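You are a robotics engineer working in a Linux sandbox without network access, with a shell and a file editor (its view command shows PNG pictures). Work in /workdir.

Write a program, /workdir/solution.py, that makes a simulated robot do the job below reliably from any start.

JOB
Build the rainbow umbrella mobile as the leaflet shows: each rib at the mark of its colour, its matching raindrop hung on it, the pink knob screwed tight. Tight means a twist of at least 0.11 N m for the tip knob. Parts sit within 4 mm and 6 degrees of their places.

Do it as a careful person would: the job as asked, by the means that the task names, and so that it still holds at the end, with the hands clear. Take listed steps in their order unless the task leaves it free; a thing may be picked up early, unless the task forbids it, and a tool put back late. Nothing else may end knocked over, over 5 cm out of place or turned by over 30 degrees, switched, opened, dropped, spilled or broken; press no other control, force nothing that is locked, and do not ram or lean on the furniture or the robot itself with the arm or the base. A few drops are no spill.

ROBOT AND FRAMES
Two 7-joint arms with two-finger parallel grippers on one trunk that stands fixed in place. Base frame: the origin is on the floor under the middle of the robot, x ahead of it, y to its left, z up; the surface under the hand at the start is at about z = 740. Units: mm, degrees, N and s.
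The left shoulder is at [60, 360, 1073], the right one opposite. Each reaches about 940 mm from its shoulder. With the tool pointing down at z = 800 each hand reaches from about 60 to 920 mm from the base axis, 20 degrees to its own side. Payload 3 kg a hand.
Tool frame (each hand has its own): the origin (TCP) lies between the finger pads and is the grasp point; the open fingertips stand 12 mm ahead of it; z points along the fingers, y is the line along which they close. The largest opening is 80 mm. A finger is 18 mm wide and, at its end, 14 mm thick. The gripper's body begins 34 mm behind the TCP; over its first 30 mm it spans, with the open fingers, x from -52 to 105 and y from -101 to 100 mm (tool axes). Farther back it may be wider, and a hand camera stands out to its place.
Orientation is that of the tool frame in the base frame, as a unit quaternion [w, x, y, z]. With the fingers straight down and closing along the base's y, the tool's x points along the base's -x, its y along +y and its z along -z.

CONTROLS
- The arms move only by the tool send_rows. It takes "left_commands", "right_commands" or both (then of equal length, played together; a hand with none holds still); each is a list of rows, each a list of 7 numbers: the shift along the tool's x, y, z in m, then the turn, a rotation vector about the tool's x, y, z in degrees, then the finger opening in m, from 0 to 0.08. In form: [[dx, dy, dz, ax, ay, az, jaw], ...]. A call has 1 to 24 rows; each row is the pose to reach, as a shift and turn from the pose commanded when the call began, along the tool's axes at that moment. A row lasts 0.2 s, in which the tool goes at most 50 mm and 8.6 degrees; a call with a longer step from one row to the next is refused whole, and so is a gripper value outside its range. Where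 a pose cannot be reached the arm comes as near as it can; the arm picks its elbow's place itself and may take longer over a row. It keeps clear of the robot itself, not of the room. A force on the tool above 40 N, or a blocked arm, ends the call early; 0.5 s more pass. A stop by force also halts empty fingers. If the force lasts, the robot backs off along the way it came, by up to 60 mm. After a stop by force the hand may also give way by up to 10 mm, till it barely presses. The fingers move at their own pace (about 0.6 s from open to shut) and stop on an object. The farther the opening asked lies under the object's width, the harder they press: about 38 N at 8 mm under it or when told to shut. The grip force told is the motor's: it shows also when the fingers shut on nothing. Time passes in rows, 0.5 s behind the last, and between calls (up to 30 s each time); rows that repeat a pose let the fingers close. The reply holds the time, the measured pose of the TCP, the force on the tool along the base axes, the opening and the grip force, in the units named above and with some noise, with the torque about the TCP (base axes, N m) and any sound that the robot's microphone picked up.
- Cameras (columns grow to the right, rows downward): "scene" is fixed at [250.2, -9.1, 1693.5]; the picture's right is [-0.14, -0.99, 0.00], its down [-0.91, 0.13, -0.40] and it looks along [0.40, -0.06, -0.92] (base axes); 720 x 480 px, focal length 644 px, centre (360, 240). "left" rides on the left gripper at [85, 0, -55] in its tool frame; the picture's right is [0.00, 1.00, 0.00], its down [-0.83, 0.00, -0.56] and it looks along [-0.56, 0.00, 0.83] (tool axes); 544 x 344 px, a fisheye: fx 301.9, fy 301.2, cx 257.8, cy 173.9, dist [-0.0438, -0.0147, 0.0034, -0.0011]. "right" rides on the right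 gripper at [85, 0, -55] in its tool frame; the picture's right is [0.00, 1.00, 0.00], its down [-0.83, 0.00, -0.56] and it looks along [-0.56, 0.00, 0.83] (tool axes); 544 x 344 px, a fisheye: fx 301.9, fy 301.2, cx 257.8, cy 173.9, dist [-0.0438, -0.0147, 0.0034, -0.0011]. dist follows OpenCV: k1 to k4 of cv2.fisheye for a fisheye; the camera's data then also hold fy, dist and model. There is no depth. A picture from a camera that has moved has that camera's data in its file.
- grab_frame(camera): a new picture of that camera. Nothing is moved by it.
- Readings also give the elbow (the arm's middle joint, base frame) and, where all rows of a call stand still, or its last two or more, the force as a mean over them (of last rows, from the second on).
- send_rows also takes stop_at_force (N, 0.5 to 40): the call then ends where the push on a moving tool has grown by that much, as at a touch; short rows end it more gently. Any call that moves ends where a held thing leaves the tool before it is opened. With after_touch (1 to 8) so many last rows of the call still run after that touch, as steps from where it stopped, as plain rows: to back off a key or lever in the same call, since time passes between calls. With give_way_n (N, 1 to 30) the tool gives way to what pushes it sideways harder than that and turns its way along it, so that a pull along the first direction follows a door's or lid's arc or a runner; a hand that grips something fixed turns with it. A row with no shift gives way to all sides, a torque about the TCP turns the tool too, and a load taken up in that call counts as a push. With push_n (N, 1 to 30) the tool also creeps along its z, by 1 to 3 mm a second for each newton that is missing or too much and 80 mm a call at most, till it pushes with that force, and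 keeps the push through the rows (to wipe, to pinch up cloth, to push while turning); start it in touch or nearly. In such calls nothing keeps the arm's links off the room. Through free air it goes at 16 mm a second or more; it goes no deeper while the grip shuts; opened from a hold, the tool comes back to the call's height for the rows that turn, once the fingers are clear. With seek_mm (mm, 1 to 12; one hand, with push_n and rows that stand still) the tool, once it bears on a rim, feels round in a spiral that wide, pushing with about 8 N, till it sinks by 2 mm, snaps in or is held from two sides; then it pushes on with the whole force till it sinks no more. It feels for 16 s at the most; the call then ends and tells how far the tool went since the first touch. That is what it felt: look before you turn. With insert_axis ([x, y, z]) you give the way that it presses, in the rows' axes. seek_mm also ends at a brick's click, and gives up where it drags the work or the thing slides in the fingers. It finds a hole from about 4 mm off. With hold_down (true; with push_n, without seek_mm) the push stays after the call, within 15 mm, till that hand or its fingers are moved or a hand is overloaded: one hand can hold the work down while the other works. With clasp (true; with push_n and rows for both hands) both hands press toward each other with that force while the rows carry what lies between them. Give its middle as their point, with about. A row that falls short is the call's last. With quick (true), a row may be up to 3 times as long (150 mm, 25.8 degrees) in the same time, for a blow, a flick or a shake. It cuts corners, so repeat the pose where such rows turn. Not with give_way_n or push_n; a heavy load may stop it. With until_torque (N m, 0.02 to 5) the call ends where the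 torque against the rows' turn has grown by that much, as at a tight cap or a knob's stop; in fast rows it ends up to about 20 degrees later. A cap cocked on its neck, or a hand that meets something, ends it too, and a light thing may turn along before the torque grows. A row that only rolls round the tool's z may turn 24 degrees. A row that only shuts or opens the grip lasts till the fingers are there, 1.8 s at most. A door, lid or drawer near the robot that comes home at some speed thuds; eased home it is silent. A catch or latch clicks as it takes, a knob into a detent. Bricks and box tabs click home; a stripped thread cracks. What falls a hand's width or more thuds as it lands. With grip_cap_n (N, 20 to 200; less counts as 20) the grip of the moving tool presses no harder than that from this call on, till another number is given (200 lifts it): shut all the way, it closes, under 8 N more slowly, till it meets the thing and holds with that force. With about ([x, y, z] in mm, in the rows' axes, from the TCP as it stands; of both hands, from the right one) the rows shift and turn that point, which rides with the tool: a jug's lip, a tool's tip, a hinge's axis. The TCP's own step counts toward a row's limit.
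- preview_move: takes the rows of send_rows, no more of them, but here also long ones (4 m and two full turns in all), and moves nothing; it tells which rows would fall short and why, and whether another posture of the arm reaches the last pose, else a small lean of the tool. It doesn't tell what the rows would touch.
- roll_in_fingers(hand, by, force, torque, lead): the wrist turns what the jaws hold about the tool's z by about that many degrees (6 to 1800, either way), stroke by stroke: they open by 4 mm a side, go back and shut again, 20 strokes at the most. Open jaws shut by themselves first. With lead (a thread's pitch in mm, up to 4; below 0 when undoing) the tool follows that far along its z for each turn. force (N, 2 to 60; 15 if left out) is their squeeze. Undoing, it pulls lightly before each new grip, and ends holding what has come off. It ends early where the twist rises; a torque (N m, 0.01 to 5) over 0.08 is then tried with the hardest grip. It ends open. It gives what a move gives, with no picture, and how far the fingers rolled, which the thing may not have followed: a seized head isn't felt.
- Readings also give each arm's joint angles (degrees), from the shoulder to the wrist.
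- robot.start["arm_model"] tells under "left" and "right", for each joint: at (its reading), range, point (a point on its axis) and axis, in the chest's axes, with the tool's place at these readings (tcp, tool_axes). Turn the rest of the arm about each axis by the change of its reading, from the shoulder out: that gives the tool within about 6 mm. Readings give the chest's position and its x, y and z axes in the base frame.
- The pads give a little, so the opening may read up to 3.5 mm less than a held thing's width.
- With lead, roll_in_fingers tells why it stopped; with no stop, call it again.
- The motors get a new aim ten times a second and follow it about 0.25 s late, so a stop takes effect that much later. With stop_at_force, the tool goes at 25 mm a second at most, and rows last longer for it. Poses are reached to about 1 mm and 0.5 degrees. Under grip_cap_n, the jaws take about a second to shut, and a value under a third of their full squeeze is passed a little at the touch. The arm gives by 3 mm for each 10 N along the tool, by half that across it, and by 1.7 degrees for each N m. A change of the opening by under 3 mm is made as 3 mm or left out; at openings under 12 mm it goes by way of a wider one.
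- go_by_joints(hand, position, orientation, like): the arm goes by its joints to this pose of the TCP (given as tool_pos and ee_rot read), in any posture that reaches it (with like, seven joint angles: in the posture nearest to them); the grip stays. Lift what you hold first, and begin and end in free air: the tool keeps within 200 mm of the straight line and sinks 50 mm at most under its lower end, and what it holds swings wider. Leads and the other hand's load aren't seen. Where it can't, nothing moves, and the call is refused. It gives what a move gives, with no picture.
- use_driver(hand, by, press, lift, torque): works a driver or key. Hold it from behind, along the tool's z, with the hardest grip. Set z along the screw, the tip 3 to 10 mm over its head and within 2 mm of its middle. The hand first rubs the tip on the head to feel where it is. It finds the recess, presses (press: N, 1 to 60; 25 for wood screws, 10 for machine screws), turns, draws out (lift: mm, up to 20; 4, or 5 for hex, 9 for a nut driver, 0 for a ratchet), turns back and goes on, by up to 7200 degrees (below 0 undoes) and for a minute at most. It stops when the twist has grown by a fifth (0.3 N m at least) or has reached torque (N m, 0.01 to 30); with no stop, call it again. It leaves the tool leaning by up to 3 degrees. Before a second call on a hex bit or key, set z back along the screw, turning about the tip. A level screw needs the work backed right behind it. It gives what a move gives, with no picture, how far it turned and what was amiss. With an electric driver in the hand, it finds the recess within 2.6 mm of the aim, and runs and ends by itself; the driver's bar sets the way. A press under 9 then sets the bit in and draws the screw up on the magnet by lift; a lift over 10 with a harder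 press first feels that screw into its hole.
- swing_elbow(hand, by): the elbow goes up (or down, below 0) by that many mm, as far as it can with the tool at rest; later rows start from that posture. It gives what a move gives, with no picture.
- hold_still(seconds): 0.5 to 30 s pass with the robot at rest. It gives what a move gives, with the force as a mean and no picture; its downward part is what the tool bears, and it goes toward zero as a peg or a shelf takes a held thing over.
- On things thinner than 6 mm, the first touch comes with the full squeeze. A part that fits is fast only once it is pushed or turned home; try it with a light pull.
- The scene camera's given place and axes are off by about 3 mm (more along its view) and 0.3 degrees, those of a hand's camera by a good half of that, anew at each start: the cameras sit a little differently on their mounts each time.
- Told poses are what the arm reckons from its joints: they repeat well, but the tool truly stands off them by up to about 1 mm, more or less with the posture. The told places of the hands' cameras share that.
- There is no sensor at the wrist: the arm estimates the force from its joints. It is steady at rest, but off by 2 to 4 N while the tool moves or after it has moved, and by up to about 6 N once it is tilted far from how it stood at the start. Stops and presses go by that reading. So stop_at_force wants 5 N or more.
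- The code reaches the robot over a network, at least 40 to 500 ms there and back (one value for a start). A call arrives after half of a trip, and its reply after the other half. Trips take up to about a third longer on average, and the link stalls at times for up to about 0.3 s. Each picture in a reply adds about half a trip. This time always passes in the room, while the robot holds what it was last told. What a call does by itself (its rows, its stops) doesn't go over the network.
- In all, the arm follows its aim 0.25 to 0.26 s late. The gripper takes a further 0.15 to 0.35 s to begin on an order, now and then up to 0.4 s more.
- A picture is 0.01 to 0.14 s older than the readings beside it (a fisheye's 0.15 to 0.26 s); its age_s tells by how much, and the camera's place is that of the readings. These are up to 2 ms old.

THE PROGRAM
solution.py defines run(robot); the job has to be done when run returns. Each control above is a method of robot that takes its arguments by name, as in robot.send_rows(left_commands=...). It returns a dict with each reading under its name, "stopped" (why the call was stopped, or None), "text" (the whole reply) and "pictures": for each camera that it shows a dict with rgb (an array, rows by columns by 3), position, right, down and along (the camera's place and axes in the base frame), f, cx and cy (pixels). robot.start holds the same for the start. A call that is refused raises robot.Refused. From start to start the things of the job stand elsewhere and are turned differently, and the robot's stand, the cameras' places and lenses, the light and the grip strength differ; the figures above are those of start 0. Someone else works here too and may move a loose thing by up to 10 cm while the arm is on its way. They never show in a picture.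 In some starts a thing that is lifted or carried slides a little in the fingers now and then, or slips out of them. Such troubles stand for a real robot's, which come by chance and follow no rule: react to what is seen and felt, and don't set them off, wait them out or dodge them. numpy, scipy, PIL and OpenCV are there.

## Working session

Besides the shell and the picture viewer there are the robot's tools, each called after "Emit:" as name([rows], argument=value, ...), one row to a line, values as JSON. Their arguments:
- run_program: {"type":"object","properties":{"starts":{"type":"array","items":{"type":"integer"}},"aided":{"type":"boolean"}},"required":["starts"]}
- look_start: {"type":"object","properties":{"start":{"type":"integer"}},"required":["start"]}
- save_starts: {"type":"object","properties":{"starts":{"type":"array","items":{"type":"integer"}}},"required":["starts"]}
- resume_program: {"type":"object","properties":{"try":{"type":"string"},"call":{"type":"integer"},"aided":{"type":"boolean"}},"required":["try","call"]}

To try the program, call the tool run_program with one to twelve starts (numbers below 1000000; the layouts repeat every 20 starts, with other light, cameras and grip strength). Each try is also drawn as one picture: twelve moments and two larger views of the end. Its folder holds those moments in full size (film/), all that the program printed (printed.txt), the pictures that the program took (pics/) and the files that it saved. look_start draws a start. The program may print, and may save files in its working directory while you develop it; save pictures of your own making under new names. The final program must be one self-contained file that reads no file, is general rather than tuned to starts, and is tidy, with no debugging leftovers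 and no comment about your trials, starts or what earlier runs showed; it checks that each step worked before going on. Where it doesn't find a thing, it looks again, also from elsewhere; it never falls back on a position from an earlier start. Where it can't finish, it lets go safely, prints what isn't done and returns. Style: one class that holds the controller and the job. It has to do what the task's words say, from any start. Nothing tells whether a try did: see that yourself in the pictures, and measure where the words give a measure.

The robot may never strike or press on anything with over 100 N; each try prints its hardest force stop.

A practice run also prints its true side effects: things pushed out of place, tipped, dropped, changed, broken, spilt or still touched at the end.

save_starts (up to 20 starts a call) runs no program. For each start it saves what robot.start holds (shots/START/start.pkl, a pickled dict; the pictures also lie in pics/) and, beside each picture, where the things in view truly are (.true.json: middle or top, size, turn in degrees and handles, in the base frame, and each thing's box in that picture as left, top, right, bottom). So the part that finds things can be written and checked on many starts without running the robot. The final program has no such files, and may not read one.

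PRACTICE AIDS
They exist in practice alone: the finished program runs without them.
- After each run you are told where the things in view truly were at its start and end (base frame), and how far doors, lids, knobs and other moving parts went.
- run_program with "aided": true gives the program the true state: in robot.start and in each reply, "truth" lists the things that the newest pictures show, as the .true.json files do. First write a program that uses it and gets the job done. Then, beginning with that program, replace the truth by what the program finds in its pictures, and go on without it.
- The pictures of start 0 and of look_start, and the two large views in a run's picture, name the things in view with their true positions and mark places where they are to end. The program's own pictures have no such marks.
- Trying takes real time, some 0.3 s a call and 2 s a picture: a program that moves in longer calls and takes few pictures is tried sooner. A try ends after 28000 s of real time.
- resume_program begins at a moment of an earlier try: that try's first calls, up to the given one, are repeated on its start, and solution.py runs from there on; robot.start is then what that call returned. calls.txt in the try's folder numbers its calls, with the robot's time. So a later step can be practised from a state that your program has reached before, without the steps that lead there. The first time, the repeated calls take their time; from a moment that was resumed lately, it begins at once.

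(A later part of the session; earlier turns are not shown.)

```bash
cd /workdir && wc -l src/*.py && cat src/1_geometry.py
```

```text
  265 src/1_geometry.py
  344 src/2_vision.py
 1201 src/3_job.py
 1810 total
"""Builds the rainbow umbrella mobile: ribs, crown ring, knob, raindrops.

Everything is found with the two hand cameras. Outline models of the parts are fitted to the
edges in the pictures, first coarsely from above and then from close by before each grip and
each placing. Poses are 4 x 4 matrices; units are mm, degrees, N and s.
"""
from collections import Counter, namedtuple
from itertools import product

import cv2
import numpy as np
from numpy.linalg import inv, norm
from scipy.optimize import linear_sum_assignment
from scipy.spatial import KDTree
from scipy.spatial.transform import Rotation


# ------------------------------------------------------------------ poses

def shift(x=0.0, y=0.0, z=0.0):
    pose = np.eye(4)
    pose[:3, 3] = x, y, z
    return pose


def turn(x=0.0, y=0.0, z=0.0):
    """The pose turned by the rotation vector x, y, z."""
    pose = np.eye(4)
    pose[:3, :3] = Rotation.from_rotvec([x, y, z], degrees=True).as_matrix()
    return pose


def twist(step):
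    return shift(*step[:3]) @ turn(*step[3:])


def untwist(pose):
    return np.r_[pose[:3, 3], Rotation.from_matrix(pose[:3, :3]).as_rotvec(degrees=True)]


def carry(pose, points):
    return np.asarray(points, float) @ pose[:3, :3].T + pose[:3, 3]


def spot(pose):
    return pose[:3, 3]


def bearing(vector):
    return np.degrees(np.arctan2(vector[1], vector[0]))


def wrap(angle, middle=0.0):
    return (angle - middle + 180.0) % 360.0 - 180.0 + middle


def lean(pose):
    """The angle between a pose's z and the vertical."""
    return np.degrees(np.arccos(np.clip(abs(pose[2, 2]), 0.0, 1.0)))


def unit(vectors):
    return vectors / np.maximum(norm(vectors, axis=-1, keepdims=True), 1e-9)


def least_turn(a, b):
    """The rotation vector that takes one direction to another."""
    axis = np.cross(a, b)
    return unit(axis) * np.degrees(np.arctan2(norm(axis), np.dot(a, b)))


def turned(pose, rotation, about):
    """The pose turned by a rotation vector about a point."""
    return shift(*about) @ turn(*rotation) @ shift(*-about) @ pose


def arc(x, z, radius, first, last, count):
    angles = np.radians(np.linspace(first, last, count))
    return [(x + radius * np.cos(a), z + radius * np.sin(a)) for a in angles]


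DOWN = turn(y=180.0)        # fingers down, hand camera toward the robot


# ------------------------------------------------------------------ shapes
# A shape has edge samples (point, tangent, the normals of the two faces that meet there and
# the outward direction), solids that hide what lies behind them, and points on its skin.

def shape(edges=(), solids=(), skin=()):
    return {"edges": np.array(edges, float).reshape(-1, 5, 3), "solids": list(solids),
            "skin": np.array(skin, float).reshape(-1, 3)}


def box(low, high):
    """A solid: its pose, its corners and no outline."""
    return np.eye(4), np.minimum(low, high), np.maximum(low, high), None


def prism(loops, half, pose=np.eye(4)):
    """A solid with an outline in x and z (four cells a mm) that reaches `half` along y."""
    low, high = np.min(loops[0], 0), np.max(loops[0], 0)
    cells = np.zeros(np.ceil((high - low)[::-1] * 4 + 1).astype(int), np.uint8)
    cv2.fillPoly(cells, [np.int32(np.round((np.array(p) - low) * 4)) for p in loops], 1)
    return pose, np.array([low[0], -half, low[1]]), np.array([high[0], half, high[1]]), cells


def cylinder(radius, bottom, top):
    return prism([arc(0, 0, radius, 0, 360, 33)], (top - bottom) / 2,
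                 shift(z=(top + bottom) / 2) @ turn(x=90))


def along(a, b, step):
    """Points on a line, each in the middle of a piece about `step` long."""
    a, b = np.array(a, float), np.array(b, float)
    count = max(1, round(norm(b - a) / step))
    return [a + (b - a) * (k + 0.5) / count for k in range(count)]


def marking(a, b, outward, facing, step=1.5):
    """Edge samples of a line that shows wherever it isn't hidden."""
    tangent, facing = unit(np.subtract(b, a)), np.array(facing, float)
    return [(p, tangent, facing, -facing, outward) for p in along(a, b, step)]


def plate(loops, half=2.0):
    """A flat part: an outline (counterclockwise) with holes (clockwise) in x and z."""
    edges, y = [], np.array([0.0, 1.0, 0.0])
    for loop in loops:
        corners = np.array([(x, 0.0, z) for x, z in loop])
        tangents = unit(np.roll(corners, -1, 0) - corners)
        walls = np.cross(y, tangents)
        for k, (a, b) in enumerate(zip(corners, np.roll(corners, -1, 0))):
            for p in along(a, b, 2.0):
                edges += [(p + side * half * y, tangents[k], walls[k], side * y, walls[k] + side * y)
                          for side in (-1, 1)]
            if walls[k] @ tangents[k - 1] > 0.05:
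                edges += [(a + part * half * y, y, walls[k - 1], walls[k], walls[k - 1] + walls[k])
                          for part in (-0.45, -0.15, 0.15, 0.45)]
    skin = np.array([edge[0] for edge in edges])[::3]
    return shape(edges, [prism(loops, half)], skin)


def lathe(profile, solids, facets=48):
    """A round part: a profile (radius, height), counterclockwise, turned about z."""
    edges, corners = [], np.array([(r, 0.0, z) for r, z in profile])
    tangents = unit(np.diff(corners, axis=0))
    walls = np.cross([0.0, 1.0, 0.0], tangents)
    before, after = turn(z=-180 / facets), turn(z=180 / facets)
    for k, wall in enumerate(walls):
        edges += [(p, tangents[k], carry(before, wall), carry(after, wall), wall)
                  for p in along(corners[k], corners[k + 1], 1.5)]
        if k:
            edges.append((corners[k], (0, 1, 0), walls[k - 1], wall, walls[k - 1] + wall))
    edges = np.concatenate([carry(turn(z=360 * k / facets), edges) for k in range(facets)])
    return shape(edges, solids, edges[::7, 0])


def hole_shape(radius, height, facing):
    """A hole along z, which shows as a darker spot."""
    rim = marking((radius, -0.5, height), (radius, 0.5, height), (1, 0, 0), (0, 0, facing))
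    return shape([carry(turn(z=angle), rim) for angle in range(0, 360, 20)])


def ring_shape():
    """The crown ring, from the middle of its bottom."""
    ring = lathe([(0, 0), (RING_RADIUS, 0), (RING_RADIUS, RING_HEIGHT), (0, RING_HEIGHT)],
                 [cylinder(RING_RADIUS - 0.2, 0, RING_HEIGHT - 0.1)])
    return {**ring, "edges": np.concatenate([ring["edges"], RING_HOLE["edges"]])}


def knob_shape():
    """The knob, from the middle of its bottom."""
    knob = lathe([(0, 0), (12.9, 0), (12.9, 12.9), (12, 16.4), (9.1, 20.3), (4.8, 23), (0, 24)],
                 [cylinder(12.7, 0.1, 13), cylinder(8, 13, 20)])
    hole = hole_shape(3.0, 0.0, -1)["edges"]
    return {**knob, "edges": np.concatenate([knob["edges"], hole]),
            "tones": np.repeat([PINK, DARK], [len(knob["edges"]), len(hole)])}


def hub_shape():
    """The stand, from the middle of its hub's top; x points at the red mark."""
    up, edges, tones = (0, 0, 1), [], []
    inner, outer, half = SLOT_RADIUS - 6.6, SLOT_RADIUS + 6.6, 2.75
    slot = marking((inner, -1.5, 0), (inner, 1.5, 0), (-1, 0, 0), up, 1.0)
    mark = []
    for side in (-1, 1):
        slot += marking((inner + 1, side * half, 0), (outer - 1, side * half, 0), (0, side, 0), up)
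        mark += list(carry(turn(z=side * 21.75), marking((30, 0, 0), (36, 0, 0), (0, side, 0), up)))
    for angle in (-19, -16, -13, -10, 10, 13, 16, 19):
        mark += list(carry(turn(z=angle), marking((28.7, -1, 0), (28.7, 1, 0), (-1, 0, 0), up, 2)))
    for k in range(7):
        edges += list(carry(turn(z=k * SECTOR), slot + mark))
        tones += [DARK] * len(slot) + [k] * len(mark)
    drums = [(65, -88, -80), (65, -80, -74), (38, -16, -0.5), (7, 0, POST_TOP), (2.5, POST_TOP, STUD_TOP)]
    skin = [(x, y, top) for radius, _, top in drums for x, y in arc(0, 0, radius, 0, 352.5, 48)]
    return {**shape(edges, [cylinder(*drum) for drum in drums[2:]], skin), "tones": np.array(tones)}


def pads_shape(opening):
    """The black finger pads in the tool frame."""
    edges, front = [], (1, 0, 0)
    for side in (-1, 1):
        def y(depth):
            return side * (opening / 2 + depth)
        edges += marking((8.8, y(9.4), -3), (8.8, y(9.4), 9), (0, side, 0), front, 0.8)
        edges += marking((8.8, y(2), 10.45), (8.8, y(8), 10.45), (0, 0, 1), front, 0.8)
        edges += marking((-7, y(8.3), -4.3), (7, y(8.3), -4.3), (0, side, 0), (0, 0, -1), 1.2)
        edges += marking((-8.8, y(2), -4.3), (-8.8, y(7), -4.3), (-1, 0, 0), (0, 0, -1), 0.8)
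    return shape(edges)


def hand_shape(opening):
    """The gripper with its camera, as boxes in the tool frame."""
    solids = [box((-27, -102, -130), (27, 102, -34)), box((-53, -22, -130), (0, 22, -42)),
              box((-56, -56, -260), (56, 56, -105))]
    for side in (-1, 1):
        gap = side * opening / 2
        solids += [box((-9.5, gap, -5), (9.5, gap + side * 14.5, 12.5)),
                   box((-10, gap + side * 7, -12), (10, gap + side * 20, -3)),
                   box((-11.5, gap + side * 10, -36), (11.5, gap + side * 26, -12))]
    return shape(solids=solids + [box((30, -19, -110), (106, 19, -38))])


def rack_shape(length, width):
    x, y = np.meshgrid(np.linspace(-length / 2, length / 2, 25), np.linspace(-width / 2, width / 2, 13))
    return shape(solids=[box((-length / 2, -width / 2, -RACK_HEIGHT), (length / 2, width / 2, 0))],
                 skin=np.stack([x, y, 0 * x], -1))


COLOURS = ("red", "orange", "yellow", "green", "teal", "blue", "purple")   # round the hub
HUES = np.array([1.0, 25.0, 48.0, 117.0, 178.0, 222.0, 268.0, 338.0])      # these and pink
PINK, DARK = 7, 8

TABLE = 740.0
RACK_HEIGHT = 17.0
HUB_TOP = TABLE + 88.0
POST_TOP, RING_SEAT, KNOB_SEAT, STUD_TOP = 57.0, 58.0, 70.0, 79.0      # over the hub
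SLOT_RADIUS = 21.0
SECTOR = 360.0 / 7
TAB_DEPTH = 14.0
RING_RADIUS, RING_HEIGHT = 18.5, 12.0
KNOB_MIDDLE = shift(z=10.5)

# A rib: from the middle of its tab's root, x toward the hook. A raindrop: from its hole.
RIB_OUTLINE = [(-12, 0), (-6, 0), (-6, -12.6), (-4.6, -TAB_DEPTH), (4.6, -TAB_DEPTH), (6, -12.6), (6, 0),
               (15.4, 0), (18.5, 3.7), (23.2, 6.7), (30, 8.1), (37.3, 7.2), (43, 4.3), (46.4, 0), (49.3, 0),
               (52, 3.4), (57.4, 5.1), (63, 3.9), (66.8, 0), (91.9, 0), (93, 3), (89, 8.4), (86.4, 8.5),
               (85.4, 5), (75.8, 5), (73.4, 13), (70.2, 19.7), (65.2, 26.6), (60.1, 32), (49.9, 39.9),
               (39.6, 45.6), (29.4, 49.9), (19.2, 53), (9, 55.4), (-1.3, 57.1), (-12, 58)]
DROP_OUTLINE = arc(0, -27, 18, 166, 374, 19) + arc(0, 35.5, 2.7, 14, 166, 4)
RING_HOLE = hole_shape(3.25, RING_HEIGHT, 1)
SHAPES = {
    "rib": plate([RIB_OUTLINE]),
    "raindrop": plate([DROP_OUTLINE, arc(0, 0, 7.3, 360, 20, 18)]),
    "ring": ring_shape(),
    "knob": knob_shape(),
    "stand": hub_shape(),
    "rib rack": rack_shape(234, 124),
    "raindrop rack": rack_shape(213, 114),
}
# Where the parts stand in their racks, from the middle of the rack's top.
RACK_PLACES = {
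    "rib": [shift(35 * k, -42.5, 0) @ turn(z=90) for k in range(-3, 4)],
    "raindrop": [shift(32 * k, 32 if k % 2 else -32, 30) @ turn(z=-90) for k in range(-3, 4)],
}
```

```bash
cd /workdir && sed -n 1,420p src/3_job.py
```

```text
# ------------------------------------------------------------------ the job

HANDS = ("left", "right")
OTHER = {"left": "right", "right": "left"}
SIDE = {"left": 1.0, "right": -1.0}
SHOULDER = {"left": np.array([60.0, 360.0]), "right": np.array([60.0, -360.0])}
SHOULDER_HEIGHT = 1073.0
REACH = 722.0               # from a shoulder to its wrist
CLEAR_HEIGHT = 945.0        # above all that stands on the table
TABLE_FRONT = 200.0         # before the racks' middle
ELBOW_ROOM = 178.0          # round the stand's axis, for a hand beside the ribs
TIGHT = 0.11
PITCH = 1.2                 # of the stud's thread
FLAT = ("rib", "raindrop")
RIBS = [colour + " rib" for colour in COLOURS]
RAINDROPS = [colour + " raindrop" for colour in COLOURS]
FITTER = {"rib": "left", "raindrop": "right"}
MIDDLE = {"rib": (22.0, 0.0, 28.0), "raindrop": (0.0, 0.0, -25.0)}
WRIST_MIDDLE = -45.0        # of the last joint
NOTCH = shift(80.6, 0.0, -2.2)      # a hanging raindrop's hole, in its rib's frame
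DROP_LEAN = 15.0            # outward, so that the inner finger clears the rib
LET_GO = (-4.8, -0.2, 23.0)         # out, up and lean from which a raindrop swings square in its notch
WAY_OFF = (19.6, 34.2, 8.0)         # the same for the parted fingers, clear of that swing
CAMERA_DOWN, CAMERA_UP = -22.0, 42.0        # how far a hand can lean just over the table
HEAD_DOWN = 55.0            # from the vertical, where the knob leans on its head
SAG = 1.5                   # of a rib in its slot
ASKEW = 4.8                 # a raindrop that hangs further from square is hung anew
GENTLY = {"speed": 25.0, "stop_at_force": 8.0, "again": True}
TRIES = 8


# A grip: the tool in a part's frame, the width between the fingers, what can be done so and how
# much wider the fingers come. The part can be fitted as it is held, or passed to the other hand,
# or only laid out elsewhere.
Grip = namedtuple("Grip", "tool width use spare", defaults=[14.0])
FIT, PASS, LAY, USELESS = range(4)
SHUT = Grip(np.eye(4), 0.0, USELESS, 0.0)
TIPS = shift(z=10.5)        # where the fingers hold a flat part by its edges


class Trouble(Exception):
    """A step did not work; `missing` names a thing that has to be looked for."""

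    def __init__(self, text, missing=None):
        super().__init__(text)
        self.missing = missing


class Blocked(Trouble):
    """A thing can't be taken as it lies."""


def kind_of(name):
    return name.split()[-1]


def rib_of(raindrop):
    return raindrop.replace("raindrop", "rib")


def slot_pose(stand, colour):
    return stand @ turn(z=colour * SECTOR) @ shift(x=SLOT_RADIUS)


def upright(pose, height):
    return shift(*spot(pose)[:2], height) @ turn(z=bearing(pose[:3, 0]))


def levelled(pose, about):
    """The pose of a flat part, turned level about a point."""
    return turned(pose, least_turn(pose[:3, 1], (0, 0, np.sign(pose[2, 1]))), about)


def resting(item, pose):
    """The pose of a flat part made level where it nearly is, and lifted out of the table."""
    if abs(pose[2, 1]) > np.cos(np.radians(8.0)):
        pose = levelled(pose, carry(pose, item["shape"]["skin"].mean(0)))
    return shift(z=max(TABLE - carry(pose, item["shape"]["skin"])[:, 2].min(), 0.0)) @ pose


def settled(knob):
    """The knob's pose with its y level, and upright where it nearly is."""
    tilt = np.degrees(np.arccos(min(knob[2, 2], 1.0)))
    middle = shift(*spot(knob @ KNOB_MIDDLE)) @ turn(z=bearing(knob[:3, 2]))
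    return middle @ turn(y=tilt * (tilt > 35.0)) @ inv(KNOB_MIDDLE)


def by_edge(grip):
    """Whether a tool, given in a flat part's frame, stands square to that part."""
    return abs(grip[1, 2]) > 0.7


def face_grip(x, z, angle, camera=0, use=FIT):
    return Grip(shift(x, 0, z) @ turn(y=angle) @ turn(z=camera) @ turn(x=180), 4.0, use)


def edge_grips(x, z, width, angles, use):
    return [Grip(shift(x, 0, z) @ turn(y=angle) @ turn(z=side) @ turn(y=90) @ inv(TIPS), width, use)
            for angle in angles for side in (-90, 90)]


def round_grips(height, width):
    return [Grip(shift(z=height) @ turn(z=angle) @ turn(x=180), width, FIT) for angle in range(0, 360, 15)]


GRIPS = {
    "rib": [Grip(shift(17, 0, 49 + 0.6 * abs(angle)) @ turn(x=180 + angle), 4.0, FIT) for angle in (0, -5, 5)],
    "raindrop": [face_grip(0, 35, 0, camera) for camera in (0, 180)],
    "ring": round_grips(14.5, 36.0),
    "knob": round_grips(16.0, 25.0),
}
# For parts that have fallen.
SPARE_GRIPS = {
    "rib": [face_grip(x, z, angle) for x, z in ((17, 49), (38, 43)) for angle in (-12, 12)]
    + [face_grip(x, z, angle, 180, PASS) for x, z, angle in ((-10, 12, -98), (-10, 8, -124), (-2, -9, -150))]
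    + [face_grip(x, z, angle, camera, LAY) for camera in (0, 180)
       for x, z, angle in ((-6, 52, -30), (55, 33, 40), (86, 3, 100), (50, 5, 170), (0, -8, 200))]
    + edge_grips(0, -13, 12.0, (0, -10, 10), PASS) + edge_grips(0, -13, 12.0, (170, 180, 190), LAY)
    + edge_grips(18, 27.5, 55.0, (78, 90, 102, 258, 270, 282), LAY)
    + edge_grips(88, 4, 8.5, (70, 90, 110, 250, 270, 290), LAY),
    "raindrop": [face_grip(0, 33, angle, camera) for angle in (-12, 12) for camera in (0, 180)]
    + [face_grip(*arc(0, -27, 16, 90 - angle, 0, 1)[0], angle, 180 * (angle < 0), PASS)
       for angle in (-150, -124, -98, 98, 124, 150)]
    + [face_grip(0, z, angle, camera, LAY) for camera in (0, 180) for z, angle in ((30, -60), (30, 60), (-43, 180))]
    + edge_grips(0, -27, 36.0, (0, -12, 12, -24, 24), PASS) + edge_grips(0, -27, 36.0, (160, 180, 200), LAY)
    + edge_grips(0, 10, 19.0, (0, -14, 14, 166, 180, 194), LAY),
}


def plumb(grip, pose):
    """What becomes of a grip on a fallen part at this pose when the hand stays upright."""
    tool = pose @ grip.tool
    tilt = least_turn(tool[:3, 2], (0, 0, -1))
    if norm(tilt) < 6.5:
        return grip
    if by_edge(grip.tool):
        about, skew, spare = spot(tool @ TIPS), norm(tilt), grip.spare
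    else:
        about, skew, spare = spot(tool), abs(tilt @ tool[:3, 1]), grip.spare + 30.0 * abs(tool[2, 1])
    use = USELESS if norm(tilt) > 44.0 else LAY if skew > 14.0 else grip.use
    return Grip(inv(pose) @ turned(tool, tilt, about), grip.width, use, spare)


def head(grip):
    """The angle from a tool's z to the knob's axis, toward the camera."""
    return np.degrees(np.arctan2(grip[2, 0], grip[2, 2]))


def toppled_grips(knob):
    """Grips across a toppled knob; it can be passed on where its head points away from the hand."""
    middle = shift(*spot(knob @ KNOB_MIDDLE)) @ turn(z=bearing(knob[:3, 2]))
    tools = [inv(knob) @ middle @ turn(z=side) @ DOWN @ turn(y=tilt) @ shift(z=-5.0)
             for side in (0, 180) for tilt in np.linspace(CAMERA_DOWN, CAMERA_UP, 7)]
    return [Grip(tool, 25.0, PASS if -60.0 < head(tool) < -20.0 or 20.0 < head(tool) < 37.0 else LAY)
            for tool in tools]


def room(tool, opening, points):
    """The least gap between points and the hand as it comes along its z."""
    points = carry(inv(tool), points)
    gaps = [np.maximum(low - [0, 0, 1000] - points, points - high) for _, low, high, _ in hand_shape(opening)["solids"]]
    return min((norm(np.maximum(gap, 0), axis=1) + np.minimum(gap.max(1), 0)).min() for gap in gaps)


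def apart(a, b):
    """The level distance between two poses."""
    return norm(spot(a)[:2] - spot(b)[:2])


class MobileBuilder:
    def __init__(self, robot):
        self.robot = robot
        self.readings = dict(robot.start)
        self.opening = {hand: 80.0 for hand in HANDS}
        self.mount = {}             # hand: the correction of its camera's place
        self.white = {}
        self.overviews = 0
        self.troubled = False
        self.things = {}
        self.racked = set()         # the flat parts that stand untouched in their racks
        self.lost = set()           # what has to be looked for before it is used
        self.held = {}              # hand: the name of what it holds, and the tool in that thing's frame
        self.grip = {}              # hand: the grip that it last shut with
        self.squeezed = {}          # hand: its width when its hold was last checked
        self.mounted = ["stand"]    # the stand and all that is on it
        self.area = None            # the cells of the table round the racks
        self.site = None            # where the mobile is built
        self.vacated = {}           # hand: where its tool last took a part
        self.tried = Counter()      # the grips tried on parts that have gone astray

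    # -------------------------------------------------------------- moving

    def tool(self, hand):
        w, x, y, z = self.readings[hand + "_ee_rot"]
        pose = shift(*self.readings[hand + "_tool_pos"])
        pose[:3, :3] = Rotation.from_quat([x, y, z, w]).as_matrix()
        return pose

    def width(self, hand):
        return self.readings[hand + "_grip_width"]

    def pose(self, name):
        return self.things[name]["pose"]

    def set_pose(self, name, pose):
        motion = pose @ inv(self.pose(name))
        for key in self.body(name):
            self.things[key]["pose"] = motion @ self.pose(key)

    def call(self, control, **arguments):
        reply = getattr(self.robot, control)(**arguments)
        self.readings.update(reply)
        for hand, (name, grip) in self.held.items():
            self.set_pose(name, self.tool(hand) @ inv(grip))
            if self.width(hand) < self.squeezed[hand] / 2:
                del self.held[hand]
                raise Trouble(f"the {name} has slipped out", name)
        return reply

    def wrist(self, hand, pose):
        """The middle of the wrist's range at this place, as a turn about the vertical."""
        return bearing(spot(pose)[:2] - SHOULDER[hand]) - 50.0 * SIDE[hand]

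    def yaw(self, hand, pose):
        return wrap(bearing(pose[:3, 1]) - 90.0, self.wrist(hand, pose))

    def stretch(self, hand, pose):
        """Below 1 where the arm is long enough for a pose."""
        x, y, z = carry(inv(pose @ shift(z=-210.0)), [*SHOULDER[hand], SHOULDER_HEIGHT])
        return np.hypot(np.hypot(x, y) - 88.0, z) / REACH

    def strain(self, hand, pose):
        """Below 1 where the arm and its wrist reach a pose, and the smaller the more easily."""
        return max(self.stretch(hand, pose), abs(self.yaw(hand, pose) - self.wrist(hand, pose)) / 157.0)

    def send(self, hand, poses, start=None, **options):
        """Plays poses as rows; tells whether they all ran."""
        start = self.tool(hand) if start is None else start
        rows = [[*(step[:3] / 1000), *step[3:], self.opening[hand] / 1000]
                for step in (untwist(inv(start) @ pose) for pose in poses)]
        reply = self.call("send_rows", **{hand + "_commands": np.array(rows).tolist()}, **options)
        miss = untwist(inv(poses[-1]) @ self.tool(hand))
        return not reply["stopped"] and norm(miss[:3]) < 12.0 and norm(miss[3:]) < 4.0

    def leg(self, hand, start, goal, speed):
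        """The poses of a straight move that eases in and out."""
        way, tilt = spot(goal) - spot(start), least_turn(start[:3, 2], goal[:3, 2])
        roll = wrap(untwist(inv(turn(*tilt) @ start) @ goal)[5], self.yaw(hand, start) - self.yaw(hand, goal))
        count = int(max(norm(way) / (0.2 * speed), (abs(roll) + norm(tilt)) / 8.2) + 2.0)
        pace = np.minimum(np.minimum(np.arange(1, count + 1), np.arange(count, 0, -1)) / 2.0, 1.0)
        return [shift(*(part * way)) @ turned(start, part * tilt, spot(start)) @ turn(z=part * roll)
                for part in np.cumsum(pace) / pace.sum()]

    def move(self, hand, *goals, speed=220.0, again=False, **options):
        """Goes through the goals on straight ways; tells whether the hand got there.

        The force is only an estimate, so with `again` a touch counts when it is felt twice.
        """
        poses = [self.tool(hand)]
        for goal in goals:
            poses += self.leg(hand, poses[-1], goal, speed)
        poses.append(poses[-1])
        for chunk in np.array_split(np.arange(1, len(poses)), int(np.ceil((len(poses) - 1) / 21))):
            if not self.send(hand, [poses[k] for k in chunk], poses[chunk[0] - 1], **options):
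                return again and self.move(hand, goals[-1], speed=speed, **options)
        return True

    def go(self, hand, *goals, **options):
        if not self.move(hand, *goals, **options):
            raise Trouble(f"the {hand} hand did not get where it should")

    def slide(self, hand, place, **options):
        """Shifts the held part to a place without turning it; tells whether it got there."""
        way = spot(place) - spot(self.pose(self.held[hand][0]))
        return self.move(hand, shift(*way) @ self.tool(hand), **options)

    def settle(self, hand, pose):
        """Brings the held part to a pose in free air and makes up for what the arm falls short."""
        self.go(hand, self.tool_for(hand, pose), **GENTLY)
        for _ in range(2):
            if norm(spot(pose) - spot(self.pose(self.held[hand][0]))) > 0.6:
                self.slide(hand, pose)

    def rise(self, hand, height):
        self.go(hand, self.tool(hand) @ shift(z=-height), speed=70.0)

    def over(self, hand, pose):
        """The pose lifted till the hand and its load clear all on the table, and drawn into the arm's reach."""
        points = [(0, 0, 15), (0, 102, -34), (0, -102, -34), (106, 0, -38)]
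        if hand in self.held:
            name, grip = self.held[hand]
            points += list(carry(inv(grip), self.things[name]["shape"]["skin"])) * (kind_of(name) in FLAT)
        lift = max(CLEAR_HEIGHT - carry(pose, points)[:, 2].min(), 0.0)
        beyond = 1.2 * REACH * max(self.stretch(hand, shift(z=lift) @ pose) - 0.993, 0.0) * (lift > 1.0)
        return shift(*beyond * unit(SHOULDER[hand] - spot(pose)[:2]), lift) @ pose

    def straighten(self, hand, may_rise=False):
        """Keeps the elbow in the arm's upright plane, away from the room to either side.

        An upper arm that stands upright can't be turned into that plane; raising the hand leans it back.
        """
        joints = self.readings[hand + "_joint angles"]
        if abs(joints[2]) > 15.0:
            rise = 11.0 * (joints[1] + 8.0) * (may_rise and abs(joints[1]) < 6.0)
            toward = bearing(spot(self.tool(hand) @ shift(z=-210.0))[:2] - SHOULDER[hand])
            self.call("go_by_joints", hand=hand, position=(spot(self.tool(hand)) + (0, 0, rise)).tolist(),
                      orientation=list(self.readings[hand + "_ee_rot"]),
                      like=[float(-SIDE[hand] * toward), joints[1], 0.0, *joints[3:]])

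    def travel(self, hand, goal, opening=None, **descent):
        """Up, across and down; empty fingers take the opening once they are up."""
        for pose in (self.tool(hand), goal):
            corner = self.over(hand, pose)
            if norm(untwist(inv(self.tool(hand)) @ corner)) > 3.0:
                self.go(hand, corner)
            self.straighten(hand, apart(corner, goal) > 100.0)
            if opening is not None and hand not in self.held:
                self.opening[hand] = opening
        if corner[2, 3] > goal[2, 3]:
            self.go(hand, goal, **descent)

    def rest(self, hand):
        right = -355.0 if self.site is None else self.site[1, 3] - 320.0
        return {"left": shift(340.0, 340.0, 1130.0), "right": shift(470.0, right, 1080.0)}[hand] @ DOWN

    def ready(self, hand):
        """A pose before the hand's rest, where the wrist can turn without the elbow swinging out."""
        return self.over(hand, shift(150.0, 0.0, -70.0) @ self.rest(hand))

    def park(self, hand):
        if apart(self.tool(hand), self.rest(hand)) > 30.0:
            self.travel(hand, self.ready(hand))
            self.travel(hand, self.rest(hand))

    def roll(self, hand, angle, **options):
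        """Turns the hand about its own axis."""
        parts = (1 - np.cos(np.linspace(0.0, np.pi, int(abs(angle) / 12.0) + 5))) / 2
        self.send(hand, [self.tool(hand) @ turn(z=angle * part) for part in parts[1:]], **options)

    def set_fingers(self, hand, opening):
        self.opening[hand] = opening
        self.send(hand, [self.tool(hand)] * 2)

    def hold(self, hand, name):
        """Notes that the hand holds a thing, which the fingers have centred between them."""
        pose = inv(self.tool(hand)) @ self.pose(name)
        if not by_edge(inv(pose)):
            normal = pose[:3, 1] if kind_of(name) in FLAT else unit((0, 1, 0) - pose[1, 2] * pose[:3, 2])
            square = least_turn(normal, (0, np.sign(normal[1]), 0))
            pose = shift(y=-pose[1, 3]) @ turned(pose, square, spot(pose))
        self.held[hand], self.squeezed[hand] = (name, inv(pose)), self.width(hand)
        self.set_pose(name, self.tool(hand) @ pose)

    def holder(self, name):
        return next((hand for hand, (key, _) in self.held.items() if key == name), None)

    def release(self, hand, opening):
        self.held.pop(hand, None)
        self.set_fingers(hand, opening)

    def tool_for(self, hand, pose):
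        """Where the tool has to be for the part that it holds to be at `pose`."""
        return pose @ self.held[hand][1]

    def skin(self, names):
        return np.vstack([carry(self.pose(name), self.things[name]["shape"]["skin"]) for name in names])

    def body(self, name):
        """The things that move with a thing."""
        return self.mounted if name == "stand" else [name]

    def surroundings(self, name):
        return self.skin([key for key in self.things if key not in self.body(name) and not self.holder(key)])

    def overreach(self, pose):
        """How far the hand goes behind the racks, where the leaflet leans back, or far to their sides."""
        x, y, z = carry(pose, [(0, 101, -36), (0, -101, -36), (106, 0, -38), (-53, 0, -42)]).T
        behind = x - self.pose("rib rack")[0, 3] - 0.65 * (z - TABLE) - 125.0
        right = self.pose("raindrop rack")[1, 3] - 240.0 - y
        left = np.minimum(y - self.pose("rib rack")[1, 3] - 150.0, TABLE + 150.0 - z)
        return max(behind.max(), right.max(), 5.0 * left.max(), 0.0)

    # -------------------------------------------------------------- seeing

    def look(self, hand):
        picture = self.call("grab_frame", camera=hand)["pictures"][hand]
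        u, _, v = np.linalg.svd(np.array([picture["right"], picture["down"], picture["along"]]).T)
        told = shift(*picture["position"])
        told[:3, :3] = u @ v
        tool = told @ inv(CAMERA)
        if hand not in self.white:
            self.white[hand] = white_balance(picture["rgb"])
        return {"rgb": (picture["rgb"] / self.white[hand]).astype(np.float32),
                "pose": tool @ self.mount.get(hand, np.eye(4)) @ CAMERA, "tool": tool, "hand": hand,
                "opening": self.width(hand), "focal": np.array([picture["f"], picture["fy"]]),
                "centre": np.array([picture["cx"], picture["cy"]]) - 0.5, "dist": list(picture["dist"]),
                "hands": [thing(hand_shape(self.width(h)), self.tool(h)) for h in HANDS]}

    def calibrate(self, hand, views):
        """Finds how the camera sits on the hand from the finger pads in its pictures."""
        own = [{**view, "pose": CAMERA, "hands": []} for view in views]
        motion, share, _ = fit(own, [thing(pads_shape(views[0]["opening"]), np.eye(4), DARK)],
                               [2, 2, 2, 0.2, 0.2, 0.2], reaches=(12, 8, 4, 2, 2), frame=shift(*spot(CAMERA)))
        if share < 0.5:
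            raise Trouble(f"the {hand} camera does not show its fingers")
        self.mount[hand] = inv(motion)
        for view in views:
            view["pose"] = view["tool"] @ self.mount[hand] @ CAMERA

    def match(self, views, names, slack, guess=None, **options):
        """Fits known things as one body; gives the first one's pose, the share and the points found."""
        guess = self.pose(names[0]) if guess is None else guess
        step = guess @ inv(self.pose(names[0]))
        items = [{**self.things[name], "pose": step @ self.pose(name)} for name in names]
        others = [item for name, item in self.things.items() if name not in names]
        motion, share, found = fit(views, items, slack, others, **options)
        return motion @ guess, share, found
```

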